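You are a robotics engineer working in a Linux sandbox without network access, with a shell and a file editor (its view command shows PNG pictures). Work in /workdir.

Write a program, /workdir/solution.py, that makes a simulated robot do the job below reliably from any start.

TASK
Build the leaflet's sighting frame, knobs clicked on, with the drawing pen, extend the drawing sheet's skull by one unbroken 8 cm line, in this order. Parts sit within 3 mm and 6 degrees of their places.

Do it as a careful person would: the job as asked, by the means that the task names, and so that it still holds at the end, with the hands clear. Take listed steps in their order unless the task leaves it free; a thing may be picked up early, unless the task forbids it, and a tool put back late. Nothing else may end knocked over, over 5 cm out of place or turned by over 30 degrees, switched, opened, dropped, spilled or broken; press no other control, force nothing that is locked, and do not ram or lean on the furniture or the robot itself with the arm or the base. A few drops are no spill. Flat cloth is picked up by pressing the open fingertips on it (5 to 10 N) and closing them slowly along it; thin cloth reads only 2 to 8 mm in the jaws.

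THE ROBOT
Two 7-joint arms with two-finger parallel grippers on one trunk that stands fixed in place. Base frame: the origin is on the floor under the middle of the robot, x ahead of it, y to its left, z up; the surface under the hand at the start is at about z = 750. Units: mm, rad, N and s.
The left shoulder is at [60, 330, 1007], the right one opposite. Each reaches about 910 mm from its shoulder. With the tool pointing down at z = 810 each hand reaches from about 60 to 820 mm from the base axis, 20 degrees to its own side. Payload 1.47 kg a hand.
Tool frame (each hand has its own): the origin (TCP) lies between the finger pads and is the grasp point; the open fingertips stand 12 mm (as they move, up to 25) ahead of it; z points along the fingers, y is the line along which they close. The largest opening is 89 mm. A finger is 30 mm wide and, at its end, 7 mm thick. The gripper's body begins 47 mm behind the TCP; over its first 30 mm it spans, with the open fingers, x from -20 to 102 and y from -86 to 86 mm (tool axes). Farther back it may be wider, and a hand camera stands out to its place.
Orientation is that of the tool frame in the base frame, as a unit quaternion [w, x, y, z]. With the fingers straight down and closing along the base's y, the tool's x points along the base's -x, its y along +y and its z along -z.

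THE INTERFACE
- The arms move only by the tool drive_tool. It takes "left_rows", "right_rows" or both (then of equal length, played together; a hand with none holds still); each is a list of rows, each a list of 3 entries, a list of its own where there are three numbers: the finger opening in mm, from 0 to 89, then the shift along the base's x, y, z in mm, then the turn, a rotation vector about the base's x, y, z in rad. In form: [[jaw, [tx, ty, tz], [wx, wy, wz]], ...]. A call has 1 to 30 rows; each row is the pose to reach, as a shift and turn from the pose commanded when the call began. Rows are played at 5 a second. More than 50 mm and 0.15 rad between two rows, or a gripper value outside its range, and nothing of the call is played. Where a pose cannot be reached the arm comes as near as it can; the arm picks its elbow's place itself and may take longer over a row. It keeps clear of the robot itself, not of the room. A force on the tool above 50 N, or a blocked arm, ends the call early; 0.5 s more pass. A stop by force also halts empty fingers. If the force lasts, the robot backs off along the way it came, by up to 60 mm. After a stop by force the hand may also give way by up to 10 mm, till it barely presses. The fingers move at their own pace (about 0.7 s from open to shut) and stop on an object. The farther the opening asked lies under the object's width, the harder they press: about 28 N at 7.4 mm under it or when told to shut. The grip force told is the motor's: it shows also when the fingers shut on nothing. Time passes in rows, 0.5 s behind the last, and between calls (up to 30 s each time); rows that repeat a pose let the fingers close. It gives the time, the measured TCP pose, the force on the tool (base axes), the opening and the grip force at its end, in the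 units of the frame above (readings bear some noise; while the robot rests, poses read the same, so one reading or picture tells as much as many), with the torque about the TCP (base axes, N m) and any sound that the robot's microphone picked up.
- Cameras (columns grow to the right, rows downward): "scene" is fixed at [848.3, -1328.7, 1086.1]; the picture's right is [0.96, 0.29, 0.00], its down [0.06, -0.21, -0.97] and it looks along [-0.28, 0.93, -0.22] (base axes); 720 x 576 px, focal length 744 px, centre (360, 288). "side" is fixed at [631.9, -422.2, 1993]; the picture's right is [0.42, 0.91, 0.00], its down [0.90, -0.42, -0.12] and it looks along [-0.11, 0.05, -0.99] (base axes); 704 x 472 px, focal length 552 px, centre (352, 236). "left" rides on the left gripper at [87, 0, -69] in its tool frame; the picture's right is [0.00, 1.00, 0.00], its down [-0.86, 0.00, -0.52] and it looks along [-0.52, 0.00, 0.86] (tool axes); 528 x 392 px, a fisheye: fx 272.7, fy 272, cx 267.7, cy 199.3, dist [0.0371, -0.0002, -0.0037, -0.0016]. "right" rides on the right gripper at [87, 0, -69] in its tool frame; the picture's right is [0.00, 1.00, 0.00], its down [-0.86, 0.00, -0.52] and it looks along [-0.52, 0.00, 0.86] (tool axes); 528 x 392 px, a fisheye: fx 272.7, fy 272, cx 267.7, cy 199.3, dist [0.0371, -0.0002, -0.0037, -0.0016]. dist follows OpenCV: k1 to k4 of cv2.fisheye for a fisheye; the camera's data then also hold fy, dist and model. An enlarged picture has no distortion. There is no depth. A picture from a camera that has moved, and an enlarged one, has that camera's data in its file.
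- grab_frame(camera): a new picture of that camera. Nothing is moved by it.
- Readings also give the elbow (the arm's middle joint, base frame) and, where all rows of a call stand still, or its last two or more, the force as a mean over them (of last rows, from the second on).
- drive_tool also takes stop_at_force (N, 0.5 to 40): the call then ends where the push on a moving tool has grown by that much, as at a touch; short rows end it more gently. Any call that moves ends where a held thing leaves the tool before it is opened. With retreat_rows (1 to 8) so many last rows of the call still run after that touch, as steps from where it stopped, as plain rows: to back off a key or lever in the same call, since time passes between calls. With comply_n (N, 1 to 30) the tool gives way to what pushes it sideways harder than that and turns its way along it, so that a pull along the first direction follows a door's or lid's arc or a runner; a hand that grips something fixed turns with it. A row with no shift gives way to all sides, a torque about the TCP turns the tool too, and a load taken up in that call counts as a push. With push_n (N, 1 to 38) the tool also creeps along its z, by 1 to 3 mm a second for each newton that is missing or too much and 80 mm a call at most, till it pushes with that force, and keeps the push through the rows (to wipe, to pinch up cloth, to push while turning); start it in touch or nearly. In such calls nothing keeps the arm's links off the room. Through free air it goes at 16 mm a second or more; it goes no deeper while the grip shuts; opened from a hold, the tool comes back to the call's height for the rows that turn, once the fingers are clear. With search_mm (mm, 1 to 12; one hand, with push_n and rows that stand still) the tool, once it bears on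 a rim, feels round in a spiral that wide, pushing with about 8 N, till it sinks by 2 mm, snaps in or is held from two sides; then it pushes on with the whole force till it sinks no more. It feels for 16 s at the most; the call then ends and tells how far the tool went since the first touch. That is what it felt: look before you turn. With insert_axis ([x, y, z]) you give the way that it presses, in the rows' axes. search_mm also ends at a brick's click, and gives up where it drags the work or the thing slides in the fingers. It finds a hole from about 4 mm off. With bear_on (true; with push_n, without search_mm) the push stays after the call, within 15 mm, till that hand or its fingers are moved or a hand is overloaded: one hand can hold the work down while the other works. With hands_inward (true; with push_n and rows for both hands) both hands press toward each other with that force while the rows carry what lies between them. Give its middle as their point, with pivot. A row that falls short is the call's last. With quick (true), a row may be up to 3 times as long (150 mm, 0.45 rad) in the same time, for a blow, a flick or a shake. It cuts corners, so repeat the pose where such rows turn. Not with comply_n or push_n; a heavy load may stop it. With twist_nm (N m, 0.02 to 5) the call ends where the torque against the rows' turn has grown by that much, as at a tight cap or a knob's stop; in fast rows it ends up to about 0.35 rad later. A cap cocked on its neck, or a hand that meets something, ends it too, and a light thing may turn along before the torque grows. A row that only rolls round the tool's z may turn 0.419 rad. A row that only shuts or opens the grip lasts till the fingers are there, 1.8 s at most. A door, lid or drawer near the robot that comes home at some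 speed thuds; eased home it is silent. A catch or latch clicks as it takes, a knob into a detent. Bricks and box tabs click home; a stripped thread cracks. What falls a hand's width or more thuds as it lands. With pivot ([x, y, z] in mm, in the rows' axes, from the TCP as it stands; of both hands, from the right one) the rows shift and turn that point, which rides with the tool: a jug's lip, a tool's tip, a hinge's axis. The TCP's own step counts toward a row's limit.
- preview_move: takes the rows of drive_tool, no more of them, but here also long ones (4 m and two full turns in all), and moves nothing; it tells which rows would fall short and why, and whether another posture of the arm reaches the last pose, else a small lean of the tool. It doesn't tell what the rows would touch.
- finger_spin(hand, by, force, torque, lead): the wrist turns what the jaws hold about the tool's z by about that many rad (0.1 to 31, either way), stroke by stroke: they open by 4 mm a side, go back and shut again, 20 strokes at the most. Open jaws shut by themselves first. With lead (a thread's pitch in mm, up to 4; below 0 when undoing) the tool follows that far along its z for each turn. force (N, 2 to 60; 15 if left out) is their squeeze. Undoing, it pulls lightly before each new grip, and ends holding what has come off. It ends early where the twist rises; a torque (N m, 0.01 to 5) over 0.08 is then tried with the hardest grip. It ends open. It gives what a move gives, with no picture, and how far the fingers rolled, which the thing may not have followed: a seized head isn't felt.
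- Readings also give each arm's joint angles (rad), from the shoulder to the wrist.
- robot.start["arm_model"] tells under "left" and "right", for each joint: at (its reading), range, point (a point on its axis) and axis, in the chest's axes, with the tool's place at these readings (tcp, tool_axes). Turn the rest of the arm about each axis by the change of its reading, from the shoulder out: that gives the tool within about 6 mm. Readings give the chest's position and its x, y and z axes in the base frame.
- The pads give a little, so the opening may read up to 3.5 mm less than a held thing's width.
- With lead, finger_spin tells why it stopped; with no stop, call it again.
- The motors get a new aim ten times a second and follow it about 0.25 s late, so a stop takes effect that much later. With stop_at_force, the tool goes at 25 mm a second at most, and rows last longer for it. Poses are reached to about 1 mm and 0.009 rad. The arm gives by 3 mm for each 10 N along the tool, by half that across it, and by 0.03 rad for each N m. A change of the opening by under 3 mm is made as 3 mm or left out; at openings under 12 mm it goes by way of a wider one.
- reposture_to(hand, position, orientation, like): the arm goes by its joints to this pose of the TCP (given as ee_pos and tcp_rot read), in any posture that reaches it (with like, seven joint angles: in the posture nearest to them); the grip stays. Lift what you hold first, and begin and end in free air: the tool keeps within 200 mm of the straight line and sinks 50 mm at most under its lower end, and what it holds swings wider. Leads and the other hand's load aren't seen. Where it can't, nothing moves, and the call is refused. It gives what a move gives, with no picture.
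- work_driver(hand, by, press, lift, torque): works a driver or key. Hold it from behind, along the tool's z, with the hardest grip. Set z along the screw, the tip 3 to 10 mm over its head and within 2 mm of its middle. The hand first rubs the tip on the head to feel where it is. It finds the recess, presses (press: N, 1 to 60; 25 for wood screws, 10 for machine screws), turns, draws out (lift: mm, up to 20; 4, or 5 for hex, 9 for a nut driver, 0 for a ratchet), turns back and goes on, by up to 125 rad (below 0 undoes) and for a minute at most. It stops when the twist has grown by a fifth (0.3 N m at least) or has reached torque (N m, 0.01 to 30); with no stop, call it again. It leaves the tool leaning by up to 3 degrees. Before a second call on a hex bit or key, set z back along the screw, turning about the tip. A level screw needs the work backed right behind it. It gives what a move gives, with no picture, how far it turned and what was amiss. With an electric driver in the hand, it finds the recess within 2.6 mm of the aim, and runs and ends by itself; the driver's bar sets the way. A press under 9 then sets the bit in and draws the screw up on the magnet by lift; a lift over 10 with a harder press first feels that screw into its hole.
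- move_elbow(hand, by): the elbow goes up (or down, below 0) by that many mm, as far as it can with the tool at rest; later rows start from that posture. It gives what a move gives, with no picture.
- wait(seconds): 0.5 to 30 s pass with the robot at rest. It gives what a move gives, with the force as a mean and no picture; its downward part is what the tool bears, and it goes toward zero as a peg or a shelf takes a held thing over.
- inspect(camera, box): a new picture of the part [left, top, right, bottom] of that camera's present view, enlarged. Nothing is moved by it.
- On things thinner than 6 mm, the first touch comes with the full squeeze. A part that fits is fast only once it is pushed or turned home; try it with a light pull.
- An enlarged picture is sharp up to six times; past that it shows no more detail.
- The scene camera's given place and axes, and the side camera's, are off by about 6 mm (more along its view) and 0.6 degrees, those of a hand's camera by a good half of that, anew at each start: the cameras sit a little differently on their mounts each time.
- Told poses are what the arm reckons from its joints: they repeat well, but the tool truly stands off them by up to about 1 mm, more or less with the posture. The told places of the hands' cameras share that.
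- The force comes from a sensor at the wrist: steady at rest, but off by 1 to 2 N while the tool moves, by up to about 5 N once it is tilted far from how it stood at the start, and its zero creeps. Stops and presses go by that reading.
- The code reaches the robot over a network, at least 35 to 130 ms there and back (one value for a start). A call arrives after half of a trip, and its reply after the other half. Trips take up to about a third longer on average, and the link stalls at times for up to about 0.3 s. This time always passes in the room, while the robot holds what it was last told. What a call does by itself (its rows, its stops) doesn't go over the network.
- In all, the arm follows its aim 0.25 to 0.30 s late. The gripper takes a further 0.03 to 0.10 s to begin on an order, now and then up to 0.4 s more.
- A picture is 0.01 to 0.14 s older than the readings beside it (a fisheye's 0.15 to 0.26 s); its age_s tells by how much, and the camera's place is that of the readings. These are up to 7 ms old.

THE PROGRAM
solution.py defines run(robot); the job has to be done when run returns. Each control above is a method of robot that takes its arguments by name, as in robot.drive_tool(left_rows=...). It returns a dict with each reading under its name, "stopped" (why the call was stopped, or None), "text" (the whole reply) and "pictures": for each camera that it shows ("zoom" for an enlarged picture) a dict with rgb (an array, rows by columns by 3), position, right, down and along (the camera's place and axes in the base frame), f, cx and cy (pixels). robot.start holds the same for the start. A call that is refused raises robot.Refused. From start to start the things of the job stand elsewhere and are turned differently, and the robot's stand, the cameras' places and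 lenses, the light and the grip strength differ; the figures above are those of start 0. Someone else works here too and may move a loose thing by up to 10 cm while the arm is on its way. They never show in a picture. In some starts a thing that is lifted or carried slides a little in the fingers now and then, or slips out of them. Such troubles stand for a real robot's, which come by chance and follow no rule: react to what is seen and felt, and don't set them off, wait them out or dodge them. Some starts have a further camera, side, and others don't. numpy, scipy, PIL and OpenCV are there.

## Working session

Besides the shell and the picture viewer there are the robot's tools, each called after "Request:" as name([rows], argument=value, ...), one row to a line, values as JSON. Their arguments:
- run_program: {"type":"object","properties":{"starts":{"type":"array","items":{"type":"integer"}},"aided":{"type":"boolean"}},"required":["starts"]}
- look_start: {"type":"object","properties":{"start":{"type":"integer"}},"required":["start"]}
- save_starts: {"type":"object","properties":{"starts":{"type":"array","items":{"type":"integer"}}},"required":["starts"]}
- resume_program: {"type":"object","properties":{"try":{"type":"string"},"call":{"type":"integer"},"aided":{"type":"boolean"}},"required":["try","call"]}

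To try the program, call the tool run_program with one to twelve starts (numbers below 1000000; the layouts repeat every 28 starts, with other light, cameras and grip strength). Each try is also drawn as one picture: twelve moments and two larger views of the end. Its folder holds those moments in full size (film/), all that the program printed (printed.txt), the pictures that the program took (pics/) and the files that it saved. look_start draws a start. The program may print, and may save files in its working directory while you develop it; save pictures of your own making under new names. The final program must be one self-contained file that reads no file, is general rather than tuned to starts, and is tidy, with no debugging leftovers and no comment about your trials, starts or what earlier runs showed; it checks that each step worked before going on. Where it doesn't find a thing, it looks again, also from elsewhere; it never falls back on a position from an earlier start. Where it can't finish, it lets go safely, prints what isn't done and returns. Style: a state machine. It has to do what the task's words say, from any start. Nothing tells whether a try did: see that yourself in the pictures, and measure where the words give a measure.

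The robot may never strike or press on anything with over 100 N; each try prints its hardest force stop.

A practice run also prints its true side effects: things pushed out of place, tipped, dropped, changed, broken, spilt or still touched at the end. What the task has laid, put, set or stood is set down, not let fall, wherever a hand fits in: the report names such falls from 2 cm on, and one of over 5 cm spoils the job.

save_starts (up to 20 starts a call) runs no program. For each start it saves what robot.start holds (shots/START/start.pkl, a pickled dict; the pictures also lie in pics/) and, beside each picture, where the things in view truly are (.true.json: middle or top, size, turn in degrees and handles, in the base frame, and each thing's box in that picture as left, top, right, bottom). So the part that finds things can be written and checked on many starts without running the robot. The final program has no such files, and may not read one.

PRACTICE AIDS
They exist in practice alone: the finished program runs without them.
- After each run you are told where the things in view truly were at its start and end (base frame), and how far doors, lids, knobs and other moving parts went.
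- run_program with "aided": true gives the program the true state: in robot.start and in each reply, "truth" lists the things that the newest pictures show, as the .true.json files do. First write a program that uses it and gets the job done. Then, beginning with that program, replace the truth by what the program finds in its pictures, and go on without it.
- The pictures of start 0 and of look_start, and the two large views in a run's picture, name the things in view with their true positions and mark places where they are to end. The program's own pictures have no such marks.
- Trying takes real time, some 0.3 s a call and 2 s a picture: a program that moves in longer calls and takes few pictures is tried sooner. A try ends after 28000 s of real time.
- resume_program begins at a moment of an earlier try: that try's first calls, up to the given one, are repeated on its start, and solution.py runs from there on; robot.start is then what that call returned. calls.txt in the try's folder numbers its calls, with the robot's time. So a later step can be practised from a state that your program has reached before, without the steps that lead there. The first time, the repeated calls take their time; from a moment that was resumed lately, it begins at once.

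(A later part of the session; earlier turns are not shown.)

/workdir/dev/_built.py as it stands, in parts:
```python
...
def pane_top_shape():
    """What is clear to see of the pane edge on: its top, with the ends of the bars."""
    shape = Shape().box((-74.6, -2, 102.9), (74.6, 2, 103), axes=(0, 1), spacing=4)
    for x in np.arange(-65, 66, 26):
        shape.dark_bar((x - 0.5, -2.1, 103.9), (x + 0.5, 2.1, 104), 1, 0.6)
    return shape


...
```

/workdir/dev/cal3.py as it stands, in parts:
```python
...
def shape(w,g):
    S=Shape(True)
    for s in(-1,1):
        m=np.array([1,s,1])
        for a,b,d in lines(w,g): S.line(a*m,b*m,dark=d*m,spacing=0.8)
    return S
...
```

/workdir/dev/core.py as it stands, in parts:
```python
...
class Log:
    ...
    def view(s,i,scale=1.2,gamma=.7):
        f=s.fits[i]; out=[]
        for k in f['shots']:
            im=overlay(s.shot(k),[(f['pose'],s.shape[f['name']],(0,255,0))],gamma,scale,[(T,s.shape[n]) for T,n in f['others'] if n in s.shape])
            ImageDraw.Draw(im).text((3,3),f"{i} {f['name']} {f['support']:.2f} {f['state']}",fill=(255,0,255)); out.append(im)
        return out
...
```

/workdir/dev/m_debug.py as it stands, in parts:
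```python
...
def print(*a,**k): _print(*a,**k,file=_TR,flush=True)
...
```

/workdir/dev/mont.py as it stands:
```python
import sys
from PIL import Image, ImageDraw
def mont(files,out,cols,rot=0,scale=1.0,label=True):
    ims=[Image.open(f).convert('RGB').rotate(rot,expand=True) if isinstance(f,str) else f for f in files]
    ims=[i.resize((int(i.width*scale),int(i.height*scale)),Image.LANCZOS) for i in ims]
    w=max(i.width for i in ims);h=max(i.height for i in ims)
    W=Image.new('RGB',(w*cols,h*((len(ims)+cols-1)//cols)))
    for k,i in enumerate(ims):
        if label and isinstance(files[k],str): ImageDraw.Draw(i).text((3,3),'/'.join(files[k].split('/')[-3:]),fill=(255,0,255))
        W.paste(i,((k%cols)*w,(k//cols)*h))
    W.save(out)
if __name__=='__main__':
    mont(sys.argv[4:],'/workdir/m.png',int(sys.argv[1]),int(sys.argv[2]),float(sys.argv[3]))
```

Request:
run_program(starts=[30,31,32,33,34,35,36,37,38,39], aided=true)

```text
start 30: the program ran to its end; ended at 1611 s after 881 calls; force stops 0; side effects: none; picture: runs/029_start30/film.png
truly, at the start (base frame, mm): frame base middle [448.0, -197.0, 761.0], turned 3.0 degrees; grooved post middle [480.0, 87.0, 836.0], turned -96.0 degrees; grooved post middle [472.0, 12.0, 836.0], turned -96.0 degrees; bottom rail middle [359.0, 244.0, 778.0], turned -96.0 degrees; grid pane middle [491.0, 226.0, 806.0], turned -96.0 degrees; top rail middle [423.0, 228.0, 780.0], turned -96.0 degrees; sight rod middle [413.0, 78.0, 790.0], turned -96.0 degrees; sight sleeve middle [407.0, 13.0, 788.0], turned -96.0 degrees; peep sight middle [329.0, 137.0, 792.0], turned -96.0 degrees; post knob middle [338.0, 76.0, 778.0], turned -96.0 degrees; post knob middle [314.0, -154.0, 760.0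], turned 81.0 degrees; drawing pen middle [747.0, -25.0, 756.0], turned -173.0 degrees; drawing sheet middle [750.0, -154.0, 750.0], its own corners [[602.0, 51.0, 750.0], [600.0, -360.0, 758.0], [898.0, -360.0, 754.0], [898.0, 60.0, 754.0]], 100% lying open; frame board middle [405.0, 149.0, 764.0], turned -96.0 degrees; frame leaflet middle [418.0, -531.0, 883.0], turned -87.0 degrees
truly, at the end (base frame, mm): frame base middle [449.0, -197.0, 761.0], turned 3.0 degrees; grooved post middle [527.0, -145.0, 836.0], turned -177.0 degrees; grooved post middle [367.0, -152.0, 836.0], turned 3.0 degrees; bottom rail middle [448.0, -149.0, 782.0], turned 3.0 degrees; grid pane middle [447.0, -149.0, 844.0], turned -177.0 degrees; top rail middle [447.0, -149.0, 902.0], turned -177.0 degrees; sight rod middle [452.0, -249.0, 790.0], turned 3.0 degrees; sight sleeve middle [452.0, -249.0, 792.0], turned 160.0 degrees; peep sight middle [452.0, -249.0, 836.0], turned 3.0 degrees; post knob middle [367.0, -152.0, 917.0], turned 138.0 degrees; post knob middle [527.0, -145.0, 917.0], turned 83.0 degrees; drawing pen middle [747.0, -25.0, 756.0], turned -173.0 degrees; drawing sheet middle [750.0, -154.0, 750.0], its own corners [[602.0, 51.0, 750.0], [600.0, -360.0, 758.0], [898.0, -360.0, 754.0], [898.0, 60.0, 754.0]], 100% lying open; frame leaflet middle [418.0, -532.0, 883.0], turned -87.0 degrees
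SUMMARY seated 9 calls 881 events ['92:the bottom rail slipped out of the fingers', '244:the top rail stops 10 mm short of its seat', '439:the peep sight is not in the jaws as it was', '473:the peep sight is not in the jaws as it was', '478:the peep sight slipped out of the fingers', '597:the peep sight is not in the jaws as it was', '630:the peep sight is not in the jaws as it was', '664:the peep sight is not in the jaws as it was', '699:the peep sight is not in the jaws as it was', '733:the peep sight is not in the jaws as it was', '767:the peep sight is not in the jaws as it was', '802:the peep sight is not in the jaws as it was', '836:the peep sight is not in the jaws as it was', '870:the peep sight is not in the jaws as it was']

start 31: the program ran to its end; ended at 721 s after 416 calls; force stops 0; side effects: none; picture: runs/029_start31/film.png
truly, at the start (base frame, mm): frame base middle [401.0, -321.0, 761.0], turned 0.0 degrees; grooved post middle [478.0, 28.0, 836.0], turned -90.0 degrees; grooved post middle [478.0, -47.0, 836.0], turned -90.0 degrees; bottom rail middle [343.0, 173.0, 778.0], turned -90.0 degrees; grid pane middle [476.0, 168.0, 806.0], turned -90.0 degrees; top rail middle [408.0, 163.0, 780.0], turned -90.0 degrees; sight rod middle [413.0, 13.0, 790.0], turned -90.0 degrees; sight sleeve middle [413.0, -52.0, 788.0], turned -90.0 degrees; peep sight middle [323.0, 63.0, 792.0], turned -90.0 degrees; post knob middle [338.0, 3.0, 778.0], turned -90.0 degrees; post knob middle [346.0, -236.0, 760.0], turned 3.0 degrees; drawing pen middle [697.0, -75.0, 756.0], turned -173.0 degrees; drawing sheet middle [700.0, -204.0, 750.0], its own corners [[552.0, 1.0, 750.0], [550.0, -410.0, 758.0], [848.0, -410.0, 754.0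], [848.0, 10.0, 754.0]], 100% lying open; frame board middle [398.0, 83.0, 764.0], turned -90.0 degrees
truly, at the end (base frame, mm): frame base middle [401.0, -321.0, 761.0], turned 0.0 degrees; grooved post middle [482.0, -272.0, 836.0], turned -180.0 degrees; grooved post middle [321.0, -273.0, 836.0], turned 0.0 degrees; bottom rail middle [401.0, -273.0, 782.0], turned -180.0 degrees; grid pane middle [401.0, -272.0, 844.0], turned -180.0 degrees; top rail middle [402.0, -272.0, 902.0], turned -180.0 degrees; sight rod middle [413.0, 13.0, 790.0], turned -90.0 degrees; sight sleeve middle [413.0, -52.0, 788.0], turned -90.0 degrees; peep sight middle [323.0, 63.0, 792.0], turned -90.0 degrees; post knob middle [321.0, -273.0, 917.0], turned 136.0 degrees; post knob middle [346.0, -236.0, 760.0], turned 3.0 degrees; drawing pen middle [697.0, -75.0, 756.0], turned -173.0 degrees; drawing sheet middle [700.0, -204.0, 750.0], its own corners [[552.0, 1.0, 750.0], [550.0, -410.0, 758.0], [848.0, -410.0, 754.0], [848.0, 10.0, 754.0]], 100% lying open; frame leaflet middle [362.0, -658.0, 883.0], turned -83.0 degrees
SUMMARY seated 6 calls 416 events ['178:there is no way to take the knob']

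start 32: the program ran to its end; ended at 1298 s after 655 calls; force stops 0; side effects: sf pane on the floor; picture: runs/029_start32/film.png
truly, at the start (base frame, mm): frame base middle [384.0, -175.0, 761.0], turned -104.0 degrees; grooved post middle [451.0, 130.0, 836.0], turned -94.0 degrees; grooved post middle [445.0, 55.0, 836.0], turned -94.0 degrees; bottom rail middle [327.0, 285.0, 778.0], turned -94.0 degrees; grid pane middle [459.0, 270.0, 806.0], turned -94.0 degrees; top rail middle [391.0, 270.0, 780.0], turned -94.0 degrees; sight rod middle [385.0, 120.0, 790.0], turned -94.0 degrees; sight sleeve middle [380.0, 55.0, 788.0], turned -94.0 degrees; peep sight middle [299.0, 176.0, 792.0], turned -94.0 degrees; post knob middle [309.0, 116.0, 778.0], turned -94.0 degrees; post knob middle [305.0, 56.0, 778.0], turned -94.0 degrees; drawing pen middle [697.0, 25.0, 756.0], turned -173.0 degrees; drawing sheet middle [700.0, -104.0, 750.0], its own corners [[552.0, 101.0, 750.0], [550.0, -310.0, 758.0], [848.0, -310.0, 754.0], [848.0, 110.0, 754.0]], 100% lying open; frame board middle [375.0, 191.0, 764.0], turned -94.0 degrees; brown wrapping paper middle [674.0, 353.0, 752.0], its own corners [[553.0, 465.0, 750.0], [608.0, 241.0, 752.0], [800.0, 229.0, 753.0], [740.0, 534.0, 756.0]], 100% lying open; graphite pencil middle [666.0, -373.0, 754.0], turned -2.0 degrees
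truly, at the end (base frame, mm): frame base middle [384.0, -174.0, 761.0], turned -104.0 degrees; grooved post middle [412.0, -263.0, 836.0], turned 76.0 degrees; grooved post middle [450.0, -108.0, 836.0], turned -104.0 degrees; bottom rail middle [431.0, -186.0, 782.0], turned -104.0 degrees; grid pane middle [141.0, -331.0, 2.0], turned -133.0 degrees; top rail middle [391.0, 270.0, 780.0], turned -94.0 degrees; sight rod middle [385.0, 120.0, 790.0], turned -94.0 degrees; sight sleeve middle [380.0, 55.0, 788.0], turned -94.0 degrees; peep sight middle [299.0, 176.0, 792.0], turned -94.0 degrees; post knob middle [309.0, 115.0, 778.0], turned -94.0 degrees; post knob middle [305.0, 56.0, 778.0], turned -94.0 degrees; drawing pen middle [697.0, 25.0, 756.0], turned -173.0 degrees; drawing sheet middle [700.0, -104.0, 750.0], its own corners [[552.0, 101.0, 750.0], [550.0, -310.0, 758.0], [848.0, -310.0, 754.0], [848.0, 110.0, 754.0]], 100% lying open; frame leaflet middle [372.0, -518.0, 883.0], turned -91.0 degrees
SUMMARY seated 3 calls 655 events ['119:the grid pane is not in its place', '225:the grid pane stops 96 mm short of its seat', '271:the grid pane stops 65 mm short of its seat', '319:the grid pane stops 62 mm short of its seat', '357:the grid pane is not in the jaws as it was', '394:the grid pane is not in the jaws as it was', '430:the grid pane is not in the jaws as it was', '466:the grid pane is not in the jaws as it was', '502:the grid pane is not in the jaws as it was', '538:the grid pane is not in the jaws as it was', '574:the grid pane is not in the jaws as it was', '610:the grid pane is not in the jaws as it was', '646:the grid pane is not in the jaws as it was']

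start 33: the program ran to its end; ended at 1533 s after 818 calls; force stops 0; side effects: none; picture: runs/029_start33/film.png
truly, at the start (base frame, mm): frame base middle [313.0, -270.0, 761.0], turned -87.0 degrees; grooved post middle [442.0, 28.0, 836.0], turned -95.0 degrees; grooved post middle [436.0, -47.0, 836.0], turned -95.0 degrees; bottom rail middle [320.0, 184.0, 778.0], turned -95.0 degrees; grid pane middle [452.0, 167.0, 806.0], turned -95.0 degrees; top rail middle [384.0, 168.0, 780.0], turned -95.0 degrees; sight rod middle [376.0, 18.0, 790.0], turned -95.0 degrees; sight sleeve middle [434.0, -265.0, 770.0], turned 81.0 degrees; peep sight middle [291.0, 76.0, 792.0], turned -95.0 degrees; post knob middle [301.0, 15.0, 778.0], turned -95.0 degrees; post knob middle [289.0, -145.0, 760.0], turned -179.0 degrees; drawing pen middle [697.0, -25.0, 756.0], turned -173.0 degrees; drawing sheet middle [700.0, -154.0, 750.0], its own corners [[552.0, 51.0, 750.0], [550.0, -360.0, 758.0], [848.0, -360.0, 754.0], [848.0, 60.0, 754.0]], 100% lying open; frame board middle [367.0, 89.0, 764.0], turned -95.0 degrees; pen cap middle [690.0, 34.0, 758.0], turned -173.0 degrees; graphite pencil middle [666.0, -423.0, 754.0], turned -2.0 degrees
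truly, at the end (base frame, mm): frame base middle [313.0, -270.0, 761.0], turned -87.0 degrees; grooved post middle [366.0, -347.0, 836.0], turned -87.0 degrees; grooved post middle [356.0, -187.0, 836.0], turned 93.0 degrees; bottom rail middle [361.0, -267.0, 782.0], turned -87.0 degrees; grid pane middle [361.0, -266.0, 844.0], turned -87.0 degrees; top rail middle [362.0, -267.0, 902.0], turned 93.0 degrees; sight rod middle [261.0, -273.0, 791.0], turned -42.0 degrees; sight sleeve middle [260.0, -273.0, 792.0], turned 175.0 degrees; peep sight middle [260.0, -274.0, 836.0], turned 93.0 degrees; post knob middle [356.0, -187.0, 917.0], turned -69.0 degrees; post knob middle [366.0, -347.0, 917.0], turned 162.0 degrees; drawing pen middle [697.0, -27.0, 756.0], turned -174.0 degrees; drawing sheet middle [701.0, -154.0, 750.0], its own corners [[556.0, 52.0, 750.0], [549.0, -358.0, 758.0], [847.0, -362.0, 754.0], [852.0, 58.0, 754.0]], 100% lying open; frame leaflet middle [352.0, -631.0, 883.0], turned -95.0 degrees
solution.py:419: RuntimeWarning: Mean of empty slice.
  return pixels, normal, np.sign(across(dark)), np.column_stack(slope), seen.mean()
  ret = ret.dtype.type(ret / rcount)
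SUMMARY seated 11 calls 812 events ['41:the post slipped out of the fingers', '175:the grid pane is not in its place', '292:the knob slipped out of the fingers', '380:the knob is not where it was', '474:the knob is not where it was', '675:the sight sleeve stops 174 mm short of its seat']

start 34: the program ran to its end; ended at 755 s after 408 calls; force stops 0; side effects: none; picture: runs/029_start34/film.png
truly, at the start (base frame, mm): frame base middle [429.0, -284.0, 761.0], turned -23.0 degrees; grooved post middle [505.0, -6.0, 836.0], turned -97.0 degrees; grooved post middle [496.0, -80.0, 836.0], turned -97.0 degrees; bottom rail middle [389.0, 155.0, 778.0], turned -97.0 degrees; grid pane middle [521.0, 134.0, 806.0], turned -97.0 degrees; top rail middle [453.0, 137.0, 780.0], turned -97.0 degrees; sight rod middle [439.0, -12.0, 790.0], turned -97.0 degrees; sight sleeve middle [282.0, -185.0, 770.0], turned 1.0 degrees; peep sight middle [356.0, 49.0, 792.0], turned -97.0 degrees; post knob middle [363.0, -13.0, 778.0], turned -97.0 degrees; post knob middle [355.0, -72.0, 778.0], turned -97.0 degrees; drawing pen middle [747.0, -75.0, 756.0], turned -173.0 degrees; drawing sheet middle [750.0, -204.0, 750.0], its own corners [[602.0, 1.0, 750.0], [600.0, -410.0, 758.0], [898.0, -410.0, 754.0], [898.0, 10.0, 754.0]], 100% lying open; frame board middle [433.0, 59.0, 764.0], turned -97.0 degrees
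truly, at the end (base frame, mm): frame base middle [429.0, -284.0, 761.0], turned -23.0 degrees; grooved post middle [521.0, -271.0, 836.0], turned 157.0 degrees; grooved post middle [374.0, -209.0, 836.0], turned 157.0 degrees; bottom rail middle [447.0, -240.0, 782.0], turned -23.0 degrees; grid pane middle [521.0, 134.0, 806.0], turned -97.0 degrees; top rail middle [453.0, 137.0, 780.0], turned -97.0 degrees; sight rod middle [439.0, -12.0, 790.0], turned -97.0 degrees; sight sleeve middle [282.0, -185.0, 770.0], turned 1.0 degrees; peep sight middle [356.0, 49.0, 792.0], turned -97.0 degrees; post knob middle [363.0, -13.0, 778.0], turned -97.0 degrees; post knob middle [355.0, -72.0, 778.0], turned -97.0 degrees; drawing pen middle [747.0, -75.0, 756.0], turned -173.0 degrees; drawing sheet middle [750.0, -204.0, 750.0], its own corners [[602.0, 1.0, 750.0], [600.0, -410.0, 758.0], [898.0, -410.0, 754.0], [898.0, 10.0, 754.0]], 100% lying open; frame leaflet middle [394.0, -627.0, 883.0], turned -89.0 degrees
SUMMARY seated 2 calls 408 events ['91:the bottom rail is not in the jaws as it was', '116:the bottom rail is not in the jaws as it was', '142:the bottom rail is not in the jaws as it was', '167:the bottom rail is not in the jaws as it was', '193:the bottom rail is not in the jaws as it was', '218:the bottom rail is not in the jaws as it was', '245:the bottom rail is not in the jaws as it was', '271:the bottom rail is not in the jaws as it was', '296:the bottom rail is not in the jaws as it was', '321:the bottom rail is not in the jaws as it was', '346:the bottom rail is not in the jaws as it was', '371:the bottom rail is not in the jaws as it was', '396:the bottom rail is not in the jaws as it was']

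start 35: the program ran to its end; ended at 727 s after 385 calls; force stops 0; side effects: none; picture: runs/029_start35/film.png
truly, at the start (base frame, mm): frame base middle [425.0, -335.0, 761.0], turned -80.0 degrees; grooved post middle [517.0, -50.0, 836.0], turned -97.0 degrees; grooved post middle [508.0, -125.0, 836.0], turned -97.0 degrees; bottom rail middle [400.0, 110.0, 778.0], turned -97.0 degrees; grid pane middle [532.0, 89.0, 806.0], turned -97.0 degrees; top rail middle [463.0, 92.0, 780.0], turned -97.0 degrees; sight rod middle [450.0, -57.0, 790.0], turned -97.0 degrees; sight sleeve middle [443.0, -122.0, 788.0], turned -97.0 degrees; peep sight middle [367.0, 3.0, 792.0], turned -97.0 degrees; post knob middle [375.0, -58.0, 778.0], turned -97.0 degrees; post knob middle [367.0, -118.0, 778.0], turned -97.0 degrees; drawing pen middle [742.0, -125.0, 756.0], turned 180.0 degrees; drawing sheet middle [750.0, -254.0, 750.0], its own corners [[602.0, -49.0, 750.0], [600.0, -459.0, 758.0], [898.0, -460.0, 754.0], [898.0, -40.0, 754.0]], 100% lying open; frame board middle [444.0, 14.0, 764.0], turned -97.0 degrees; frame leaflet middle [402.0, -683.0, 883.0], turned -93.0 degrees; graphite pencil middle [716.0, -523.0, 754.0], turned -2.0 degrees
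truly, at the end (base frame, mm): frame base middle [425.0, -335.0, 761.0], turned -80.0 degrees; grooved post middle [517.0, -50.0, 836.0], turned -97.0 degrees; grooved post middle [455.0, -263.0, 781.0], turned 21.0 degrees; bottom rail middle [400.0, 110.0, 778.0], turned -97.0 degrees; grid pane middle [532.0, 89.0, 806.0], turned -97.0 degrees; top rail middle [463.0, 92.0, 780.0], turned -97.0 degrees; sight rod middle [450.0, -57.0, 790.0], turned -97.0 degrees; sight sleeve middle [443.0, -122.0, 788.0], turned -97.0 degrees; peep sight middle [367.0, 3.0, 792.0], turned -97.0 degrees; post knob middle [375.0, -58.0, 778.0], turned -97.0 degrees; post knob middle [367.0, -118.0, 778.0], turned -97.0 degrees; drawing pen middle [742.0, -125.0, 756.0], turned 180.0 degrees; drawing sheet middle [750.0, -254.0, 750.0], its own corners [[602.0, -49.0, 750.0], [600.0, -459.0, 758.0], [898.0, -460.0, 754.0], [898.0, -40.0, 754.0]], 100% lying open; frame leaflet middle [402.0, -683.0, 883.0], turned -93.0 degrees
SUMMARY seated 0 calls 385 events ['46:the post is not in the jaws as it was', '73:the post is not in the jaws as it was', '101:the post is not in the jaws as it was', '128:the post is not in the jaws as it was', '156:the post is not in the jaws as it was', '183:the post is not in the jaws as it was', '210:the post is not in the jaws as it was', '238:the post is not in the jaws as it was', '265:the post is not in the jaws as it was', '292:the post is not in the jaws as it was', '320:the post is not in the jaws as it was', '347:the post is not in the jaws as it was', '374:the post is not in the jaws as it was']

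start 36: the program ran to its end; ended at 558 s after 357 calls; force stops 0; side effects: none; picture: runs/029_start36/film.png
truly, at the start (base frame, mm): frame base middle [434.0, -244.0, 761.0], turned -73.0 degrees; grooved post middle [517.0, 49.0, 836.0], turned -86.0 degrees; grooved post middle [523.0, -26.0, 836.0], turned -86.0 degrees; bottom rail middle [372.0, 184.0, 778.0], turned -86.0 degrees; grid pane middle [505.0, 189.0, 806.0], turned -86.0 degrees; top rail middle [437.0, 179.0, 780.0], turned -86.0 degrees; sight rod middle [453.0, 29.0, 790.0], turned -86.0 degrees; sight sleeve middle [304.0, -213.0, 770.0], turned -143.0 degrees; peep sight middle [360.0, 73.0, 792.0], turned -86.0 degrees; post knob middle [379.0, 14.0, 778.0], turned -86.0 degrees; post knob middle [323.0, -159.0, 760.0], turned -103.0 degrees; drawing pen middle [747.0, -25.0, 756.0], turned -173.0 degrees; drawing sheet middle [750.0, -154.0, 750.0], its own corners [[602.0, 51.0, 750.0], [600.0, -360.0, 758.0], [898.0, -360.0, 754.0], [898.0, 60.0, 754.0]], 100% lying open; frame board middle [433.0, 98.0, 764.0], turned -86.0 degrees; graphite pencil middle [716.0, -423.0, 754.0], turned -2.0 degrees; pen cap middle [740.0, 34.0, 758.0], turned -173.0 degrees
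truly, at the end (base frame, mm): frame base middle [434.0, -244.0, 761.0], turned -73.0 degrees; grooved post middle [504.0, -306.0, 836.0], turned -73.0 degrees; grooved post middle [457.0, -153.0, 836.0], turned 107.0 degrees; bottom rail middle [480.0, -229.0, 782.0], turned -73.0 degrees; grid pane middle [480.0, -229.0, 844.0], turned -73.0 degrees; top rail middle [480.0, -230.0, 902.0], turned -73.0 degrees; sight rod middle [384.0, -259.0, 790.0], turned -50.0 degrees; sight sleeve middle [385.0, -259.0, 792.0], turned 167.0 degrees; peep sight middle [384.0, -259.0, 836.0], turned 107.0 degrees; post knob middle [457.0, -153.0, 917.0], turned -117.0 degrees; post knob middle [504.0, -306.0, 917.0], turned 72.0 degrees; drawing pen middle [749.0, -26.0, 756.0], turned -173.0 degrees; drawing sheet middle [749.0, -150.0, 750.0], its own corners [[602.0, 55.0, 750.0], [600.0, -356.0, 758.0], [898.0, -356.0, 754.0], [897.0, 64.0, 754.0]], 100% lying open; frame leaflet middle [419.0, -643.0, 883.0], turned -96.0 degrees
SUMMARY seated 11 calls 357 events []

start 37: the program ran to its end; ended at 592 s after 374 calls; force stops 0; side effects: none; picture: runs/029_start37/film.png
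truly, at the start (base frame, mm): frame base middle [356.0, -121.0, 761.0], turned -82.0 degrees; grooved post middle [453.0, 169.0, 836.0], turned -92.0 degrees; grooved post middle [450.0, 94.0, 836.0], turned -92.0 degrees; bottom rail middle [324.0, 320.0, 778.0], turned -92.0 degrees; grid pane middle [457.0, 309.0, 806.0], turned -92.0 degrees; top rail middle [389.0, 307.0, 780.0], turned -92.0 degrees; sight rod middle [387.0, 157.0, 790.0], turned -92.0 degrees; sight sleeve middle [385.0, 92.0, 788.0], turned -92.0 degrees; peep sight middle [300.0, 211.0, 792.0], turned -92.0 degrees; post knob middle [312.0, 150.0, 778.0], turned -92.0 degrees; post knob middle [310.0, 90.0, 778.0], turned -92.0 degrees; drawing pen middle [697.0, 75.0, 756.0], turned -173.0 degrees; drawing sheet middle [700.0, -54.0, 750.0], its own corners [[552.0, 151.0, 750.0], [550.0, -260.0, 758.0], [848.0, -260.0, 754.0], [848.0, 160.0, 754.0]], 100% lying open; frame board middle [375.0, 228.0, 764.0], turned -92.0 degrees; graphite pencil middle [666.0, -323.0, 754.0], turned -2.0 degrees; pen cap middle [690.0, 134.0, 758.0], turned -173.0 degrees
truly, at the end (base frame, mm): frame base middle [356.0, -121.0, 761.0], turned -82.0 degrees; grooved post middle [415.0, -194.0, 836.0], turned 98.0 degrees; grooved post middle [392.0, -35.0, 836.0], turned -82.0 degrees; bottom rail middle [403.0, -115.0, 782.0], turned 98.0 degrees; grid pane middle [403.0, -115.0, 844.0], turned -82.0 degrees; top rail middle [403.0, -115.0, 902.0], turned -82.0 degrees; sight rod middle [304.0, -128.0, 790.0], turned 9.0 degrees; sight sleeve middle [304.0, -128.0, 792.0], turned -82.0 degrees; peep sight middle [304.0, -128.0, 836.0], turned -82.0 degrees; post knob middle [392.0, -35.0,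 917.0], turned -125.0 degrees; post knob middle [415.0, -194.0, 917.0], turned -171.0 degrees; drawing pen middle [698.0, 74.0, 756.0], turned -173.0 degrees; drawing sheet middle [699.0, -54.0, 750.0], its own corners [[548.0, 148.0, 750.0], [553.0, -262.0, 758.0], [851.0, -257.0, 754.0], [844.0, 162.0, 754.0]], 100% lying open; frame leaflet middle [336.0, -484.0, 883.0], turned -89.0 degrees
SUMMARY seated 11 calls 374 events []

start 38: the program ran to its end; ended at 559 s after 364 calls; force stops 0; side effects: none; picture: runs/029_start38/film.png
truly, at the start (base frame, mm): frame base middle [393.0, -190.0, 761.0], turned -88.0 degrees; grooved post middle [481.0, 90.0, 836.0], turned -92.0 degrees; grooved post middle [478.0, 15.0, 836.0], turned -92.0 degrees; bottom rail middle [351.0, 240.0, 778.0], turned -92.0 degrees; grid pane middle [484.0, 230.0, 806.0], turned -92.0 degrees; top rail middle [416.0, 227.0, 780.0], turned -92.0 degrees; sight rod middle [416.0, 77.0, 790.0], turned -92.0 degrees; sight sleeve middle [255.0, -119.0, 770.0], turned -156.0 degrees; peep sight middle [327.0, 130.0, 792.0], turned -92.0 degrees; post knob middle [340.0, 70.0, 778.0], turned -92.0 degrees; post knob middle [338.0, 10.0, 778.0], turned -92.0 degrees; drawing pen middle [697.0, 25.0, 756.0], turned -173.0 degrees; drawing sheet middle [700.0, -104.0, 750.0], its own corners [[552.0, 101.0, 750.0], [550.0, -310.0, 758.0], [848.0, -310.0, 754.0], [848.0, 110.0, 754.0]], 100% lying open; frame board middle [403.0, 148.0, 764.0], turned -92.0 degrees; graphite pencil middle [666.0, -373.0, 754.0], turned -2.0 degrees
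truly, at the end (base frame, mm): frame base middle [393.0, -190.0, 761.0], turned -88.0 degrees; grooved post middle [444.0, -268.0, 836.0], turned -88.0 degrees; grooved post middle [438.0, -109.0, 836.0], turned 92.0 degrees; bottom rail middle [441.0, -188.0, 782.0], turned -88.0 degrees; grid pane middle [441.0, -188.0, 844.0], turned 92.0 degrees; top rail middle [441.0, -189.0, 902.0], turned 92.0 degrees; sight rod middle [341.0, -192.0, 790.0], turned -42.0 degrees; sight sleeve middle [341.0, -192.0, 792.0], turned -176.0 degrees; peep sight middle [341.0, -192.0, 836.0], turned 92.0 degrees; post knob middle [438.0, -109.0, 917.0], turned -88.0 degrees; post knob middle [444.0, -268.0, 917.0], turned 2.0 degrees; drawing pen middle [698.0, 24.0, 756.0], turned -173.0 degrees; drawing sheet middle [699.0, -104.0, 750.0], its own corners [[546.0, 96.0, 750.0], [556.0, -315.0, 758.0], [854.0, -307.0, 754.0], [842.0, 113.0, 754.0]], 100% lying open; frame leaflet middle [378.0, -535.0, 883.0], turned -93.0 degrees
SUMMARY seated 11 calls 364 events []

start 39: the program ran to its end; ended at 665 s after 365 calls; force stops 0; side effects: none; picture: runs/029_start39/film.png
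truly, at the start (base frame, mm): frame base middle [391.0, -263.0, 761.0], turned 2.0 degrees; grooved post middle [448.0, 35.0, 836.0], turned -91.0 degrees; grooved post middle [446.0, -40.0, 836.0], turned -91.0 degrees; bottom rail middle [317.0, 183.0, 778.0], turned -91.0 degrees; grid pane middle [449.0, 175.0, 806.0], turned -91.0 degrees; top rail middle [381.0, 172.0, 780.0], turned -91.0 degrees; sight rod middle [383.0, 22.0, 790.0], turned -91.0 degrees; sight sleeve middle [241.0, -173.0, 770.0], turned 56.0 degrees; peep sight middle [294.0, 74.0, 792.0], turned -91.0 degrees; post knob middle [307.0, 13.0, 778.0], turned -91.0 degrees; post knob middle [306.0, -47.0, 778.0], turned -91.0 degrees; drawing pen middle [697.0, -25.0, 756.0], turned -173.0 degrees; drawing sheet middle [700.0, -154.0, 750.0], its own corners [[552.0, 51.0, 750.0], [550.0, -360.0, 758.0], [848.0, -360.0, 754.0], [848.0, 60.0, 754.0]], 100% lying open; frame board middle [369.0, 92.0, 764.0], turned -91.0 degrees
truly, at the end (base frame, mm): frame base middle [391.0, -263.0, 761.0], turned 2.0 degrees; grooved post middle [448.0, 35.0, 836.0], turned -91.0 degrees; grooved post middle [332.0, -208.0, 781.0], turned 93.0 degrees; bottom rail middle [317.0, 183.0, 778.0], turned -91.0 degrees; grid pane middle [449.0, 175.0, 806.0], turned -91.0 degrees; top rail middle [381.0, 172.0, 780.0], turned -91.0 degrees; sight rod middle [383.0, 22.0, 790.0], turned -91.0 degrees; sight sleeve middle [241.0, -173.0, 770.0], turned 56.0 degrees; peep sight middle [294.0, 74.0, 792.0], turned -91.0 degrees; post knob middle [307.0, 13.0, 778.0], turned -91.0 degrees; post knob middle [306.0, -47.0, 778.0], turned -91.0 degrees; drawing pen middle [697.0, -25.0, 756.0], turned -173.0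 degrees; drawing sheet middle [700.0, -154.0, 750.0], its own corners [[552.0, 51.0, 750.0], [550.0, -360.0, 758.0], [848.0, -360.0, 754.0], [848.0, 60.0, 754.0]], 100% lying open; frame leaflet middle [360.0, -628.0, 883.0], turned -86.0 degrees
SUMMARY seated 0 calls 365 events ['50:the post is not in the jaws as it was', '76:the post is not in the jaws as it was', '101:the post is not in the jaws as it was', '126:the post is not in the jaws as it was', '151:the post is not in the jaws as it was', '177:the post is not in the jaws as it was', '202:the post is not in the jaws as it was', '227:the post is not in the jaws as it was', '253:the post is not in the jaws as it was', '279:the post is not in the jaws as it was', '304:the post is not in the jaws as it was', '329:the post is not in the jaws as it was', '354:the post is not in the jaws as it was']
```

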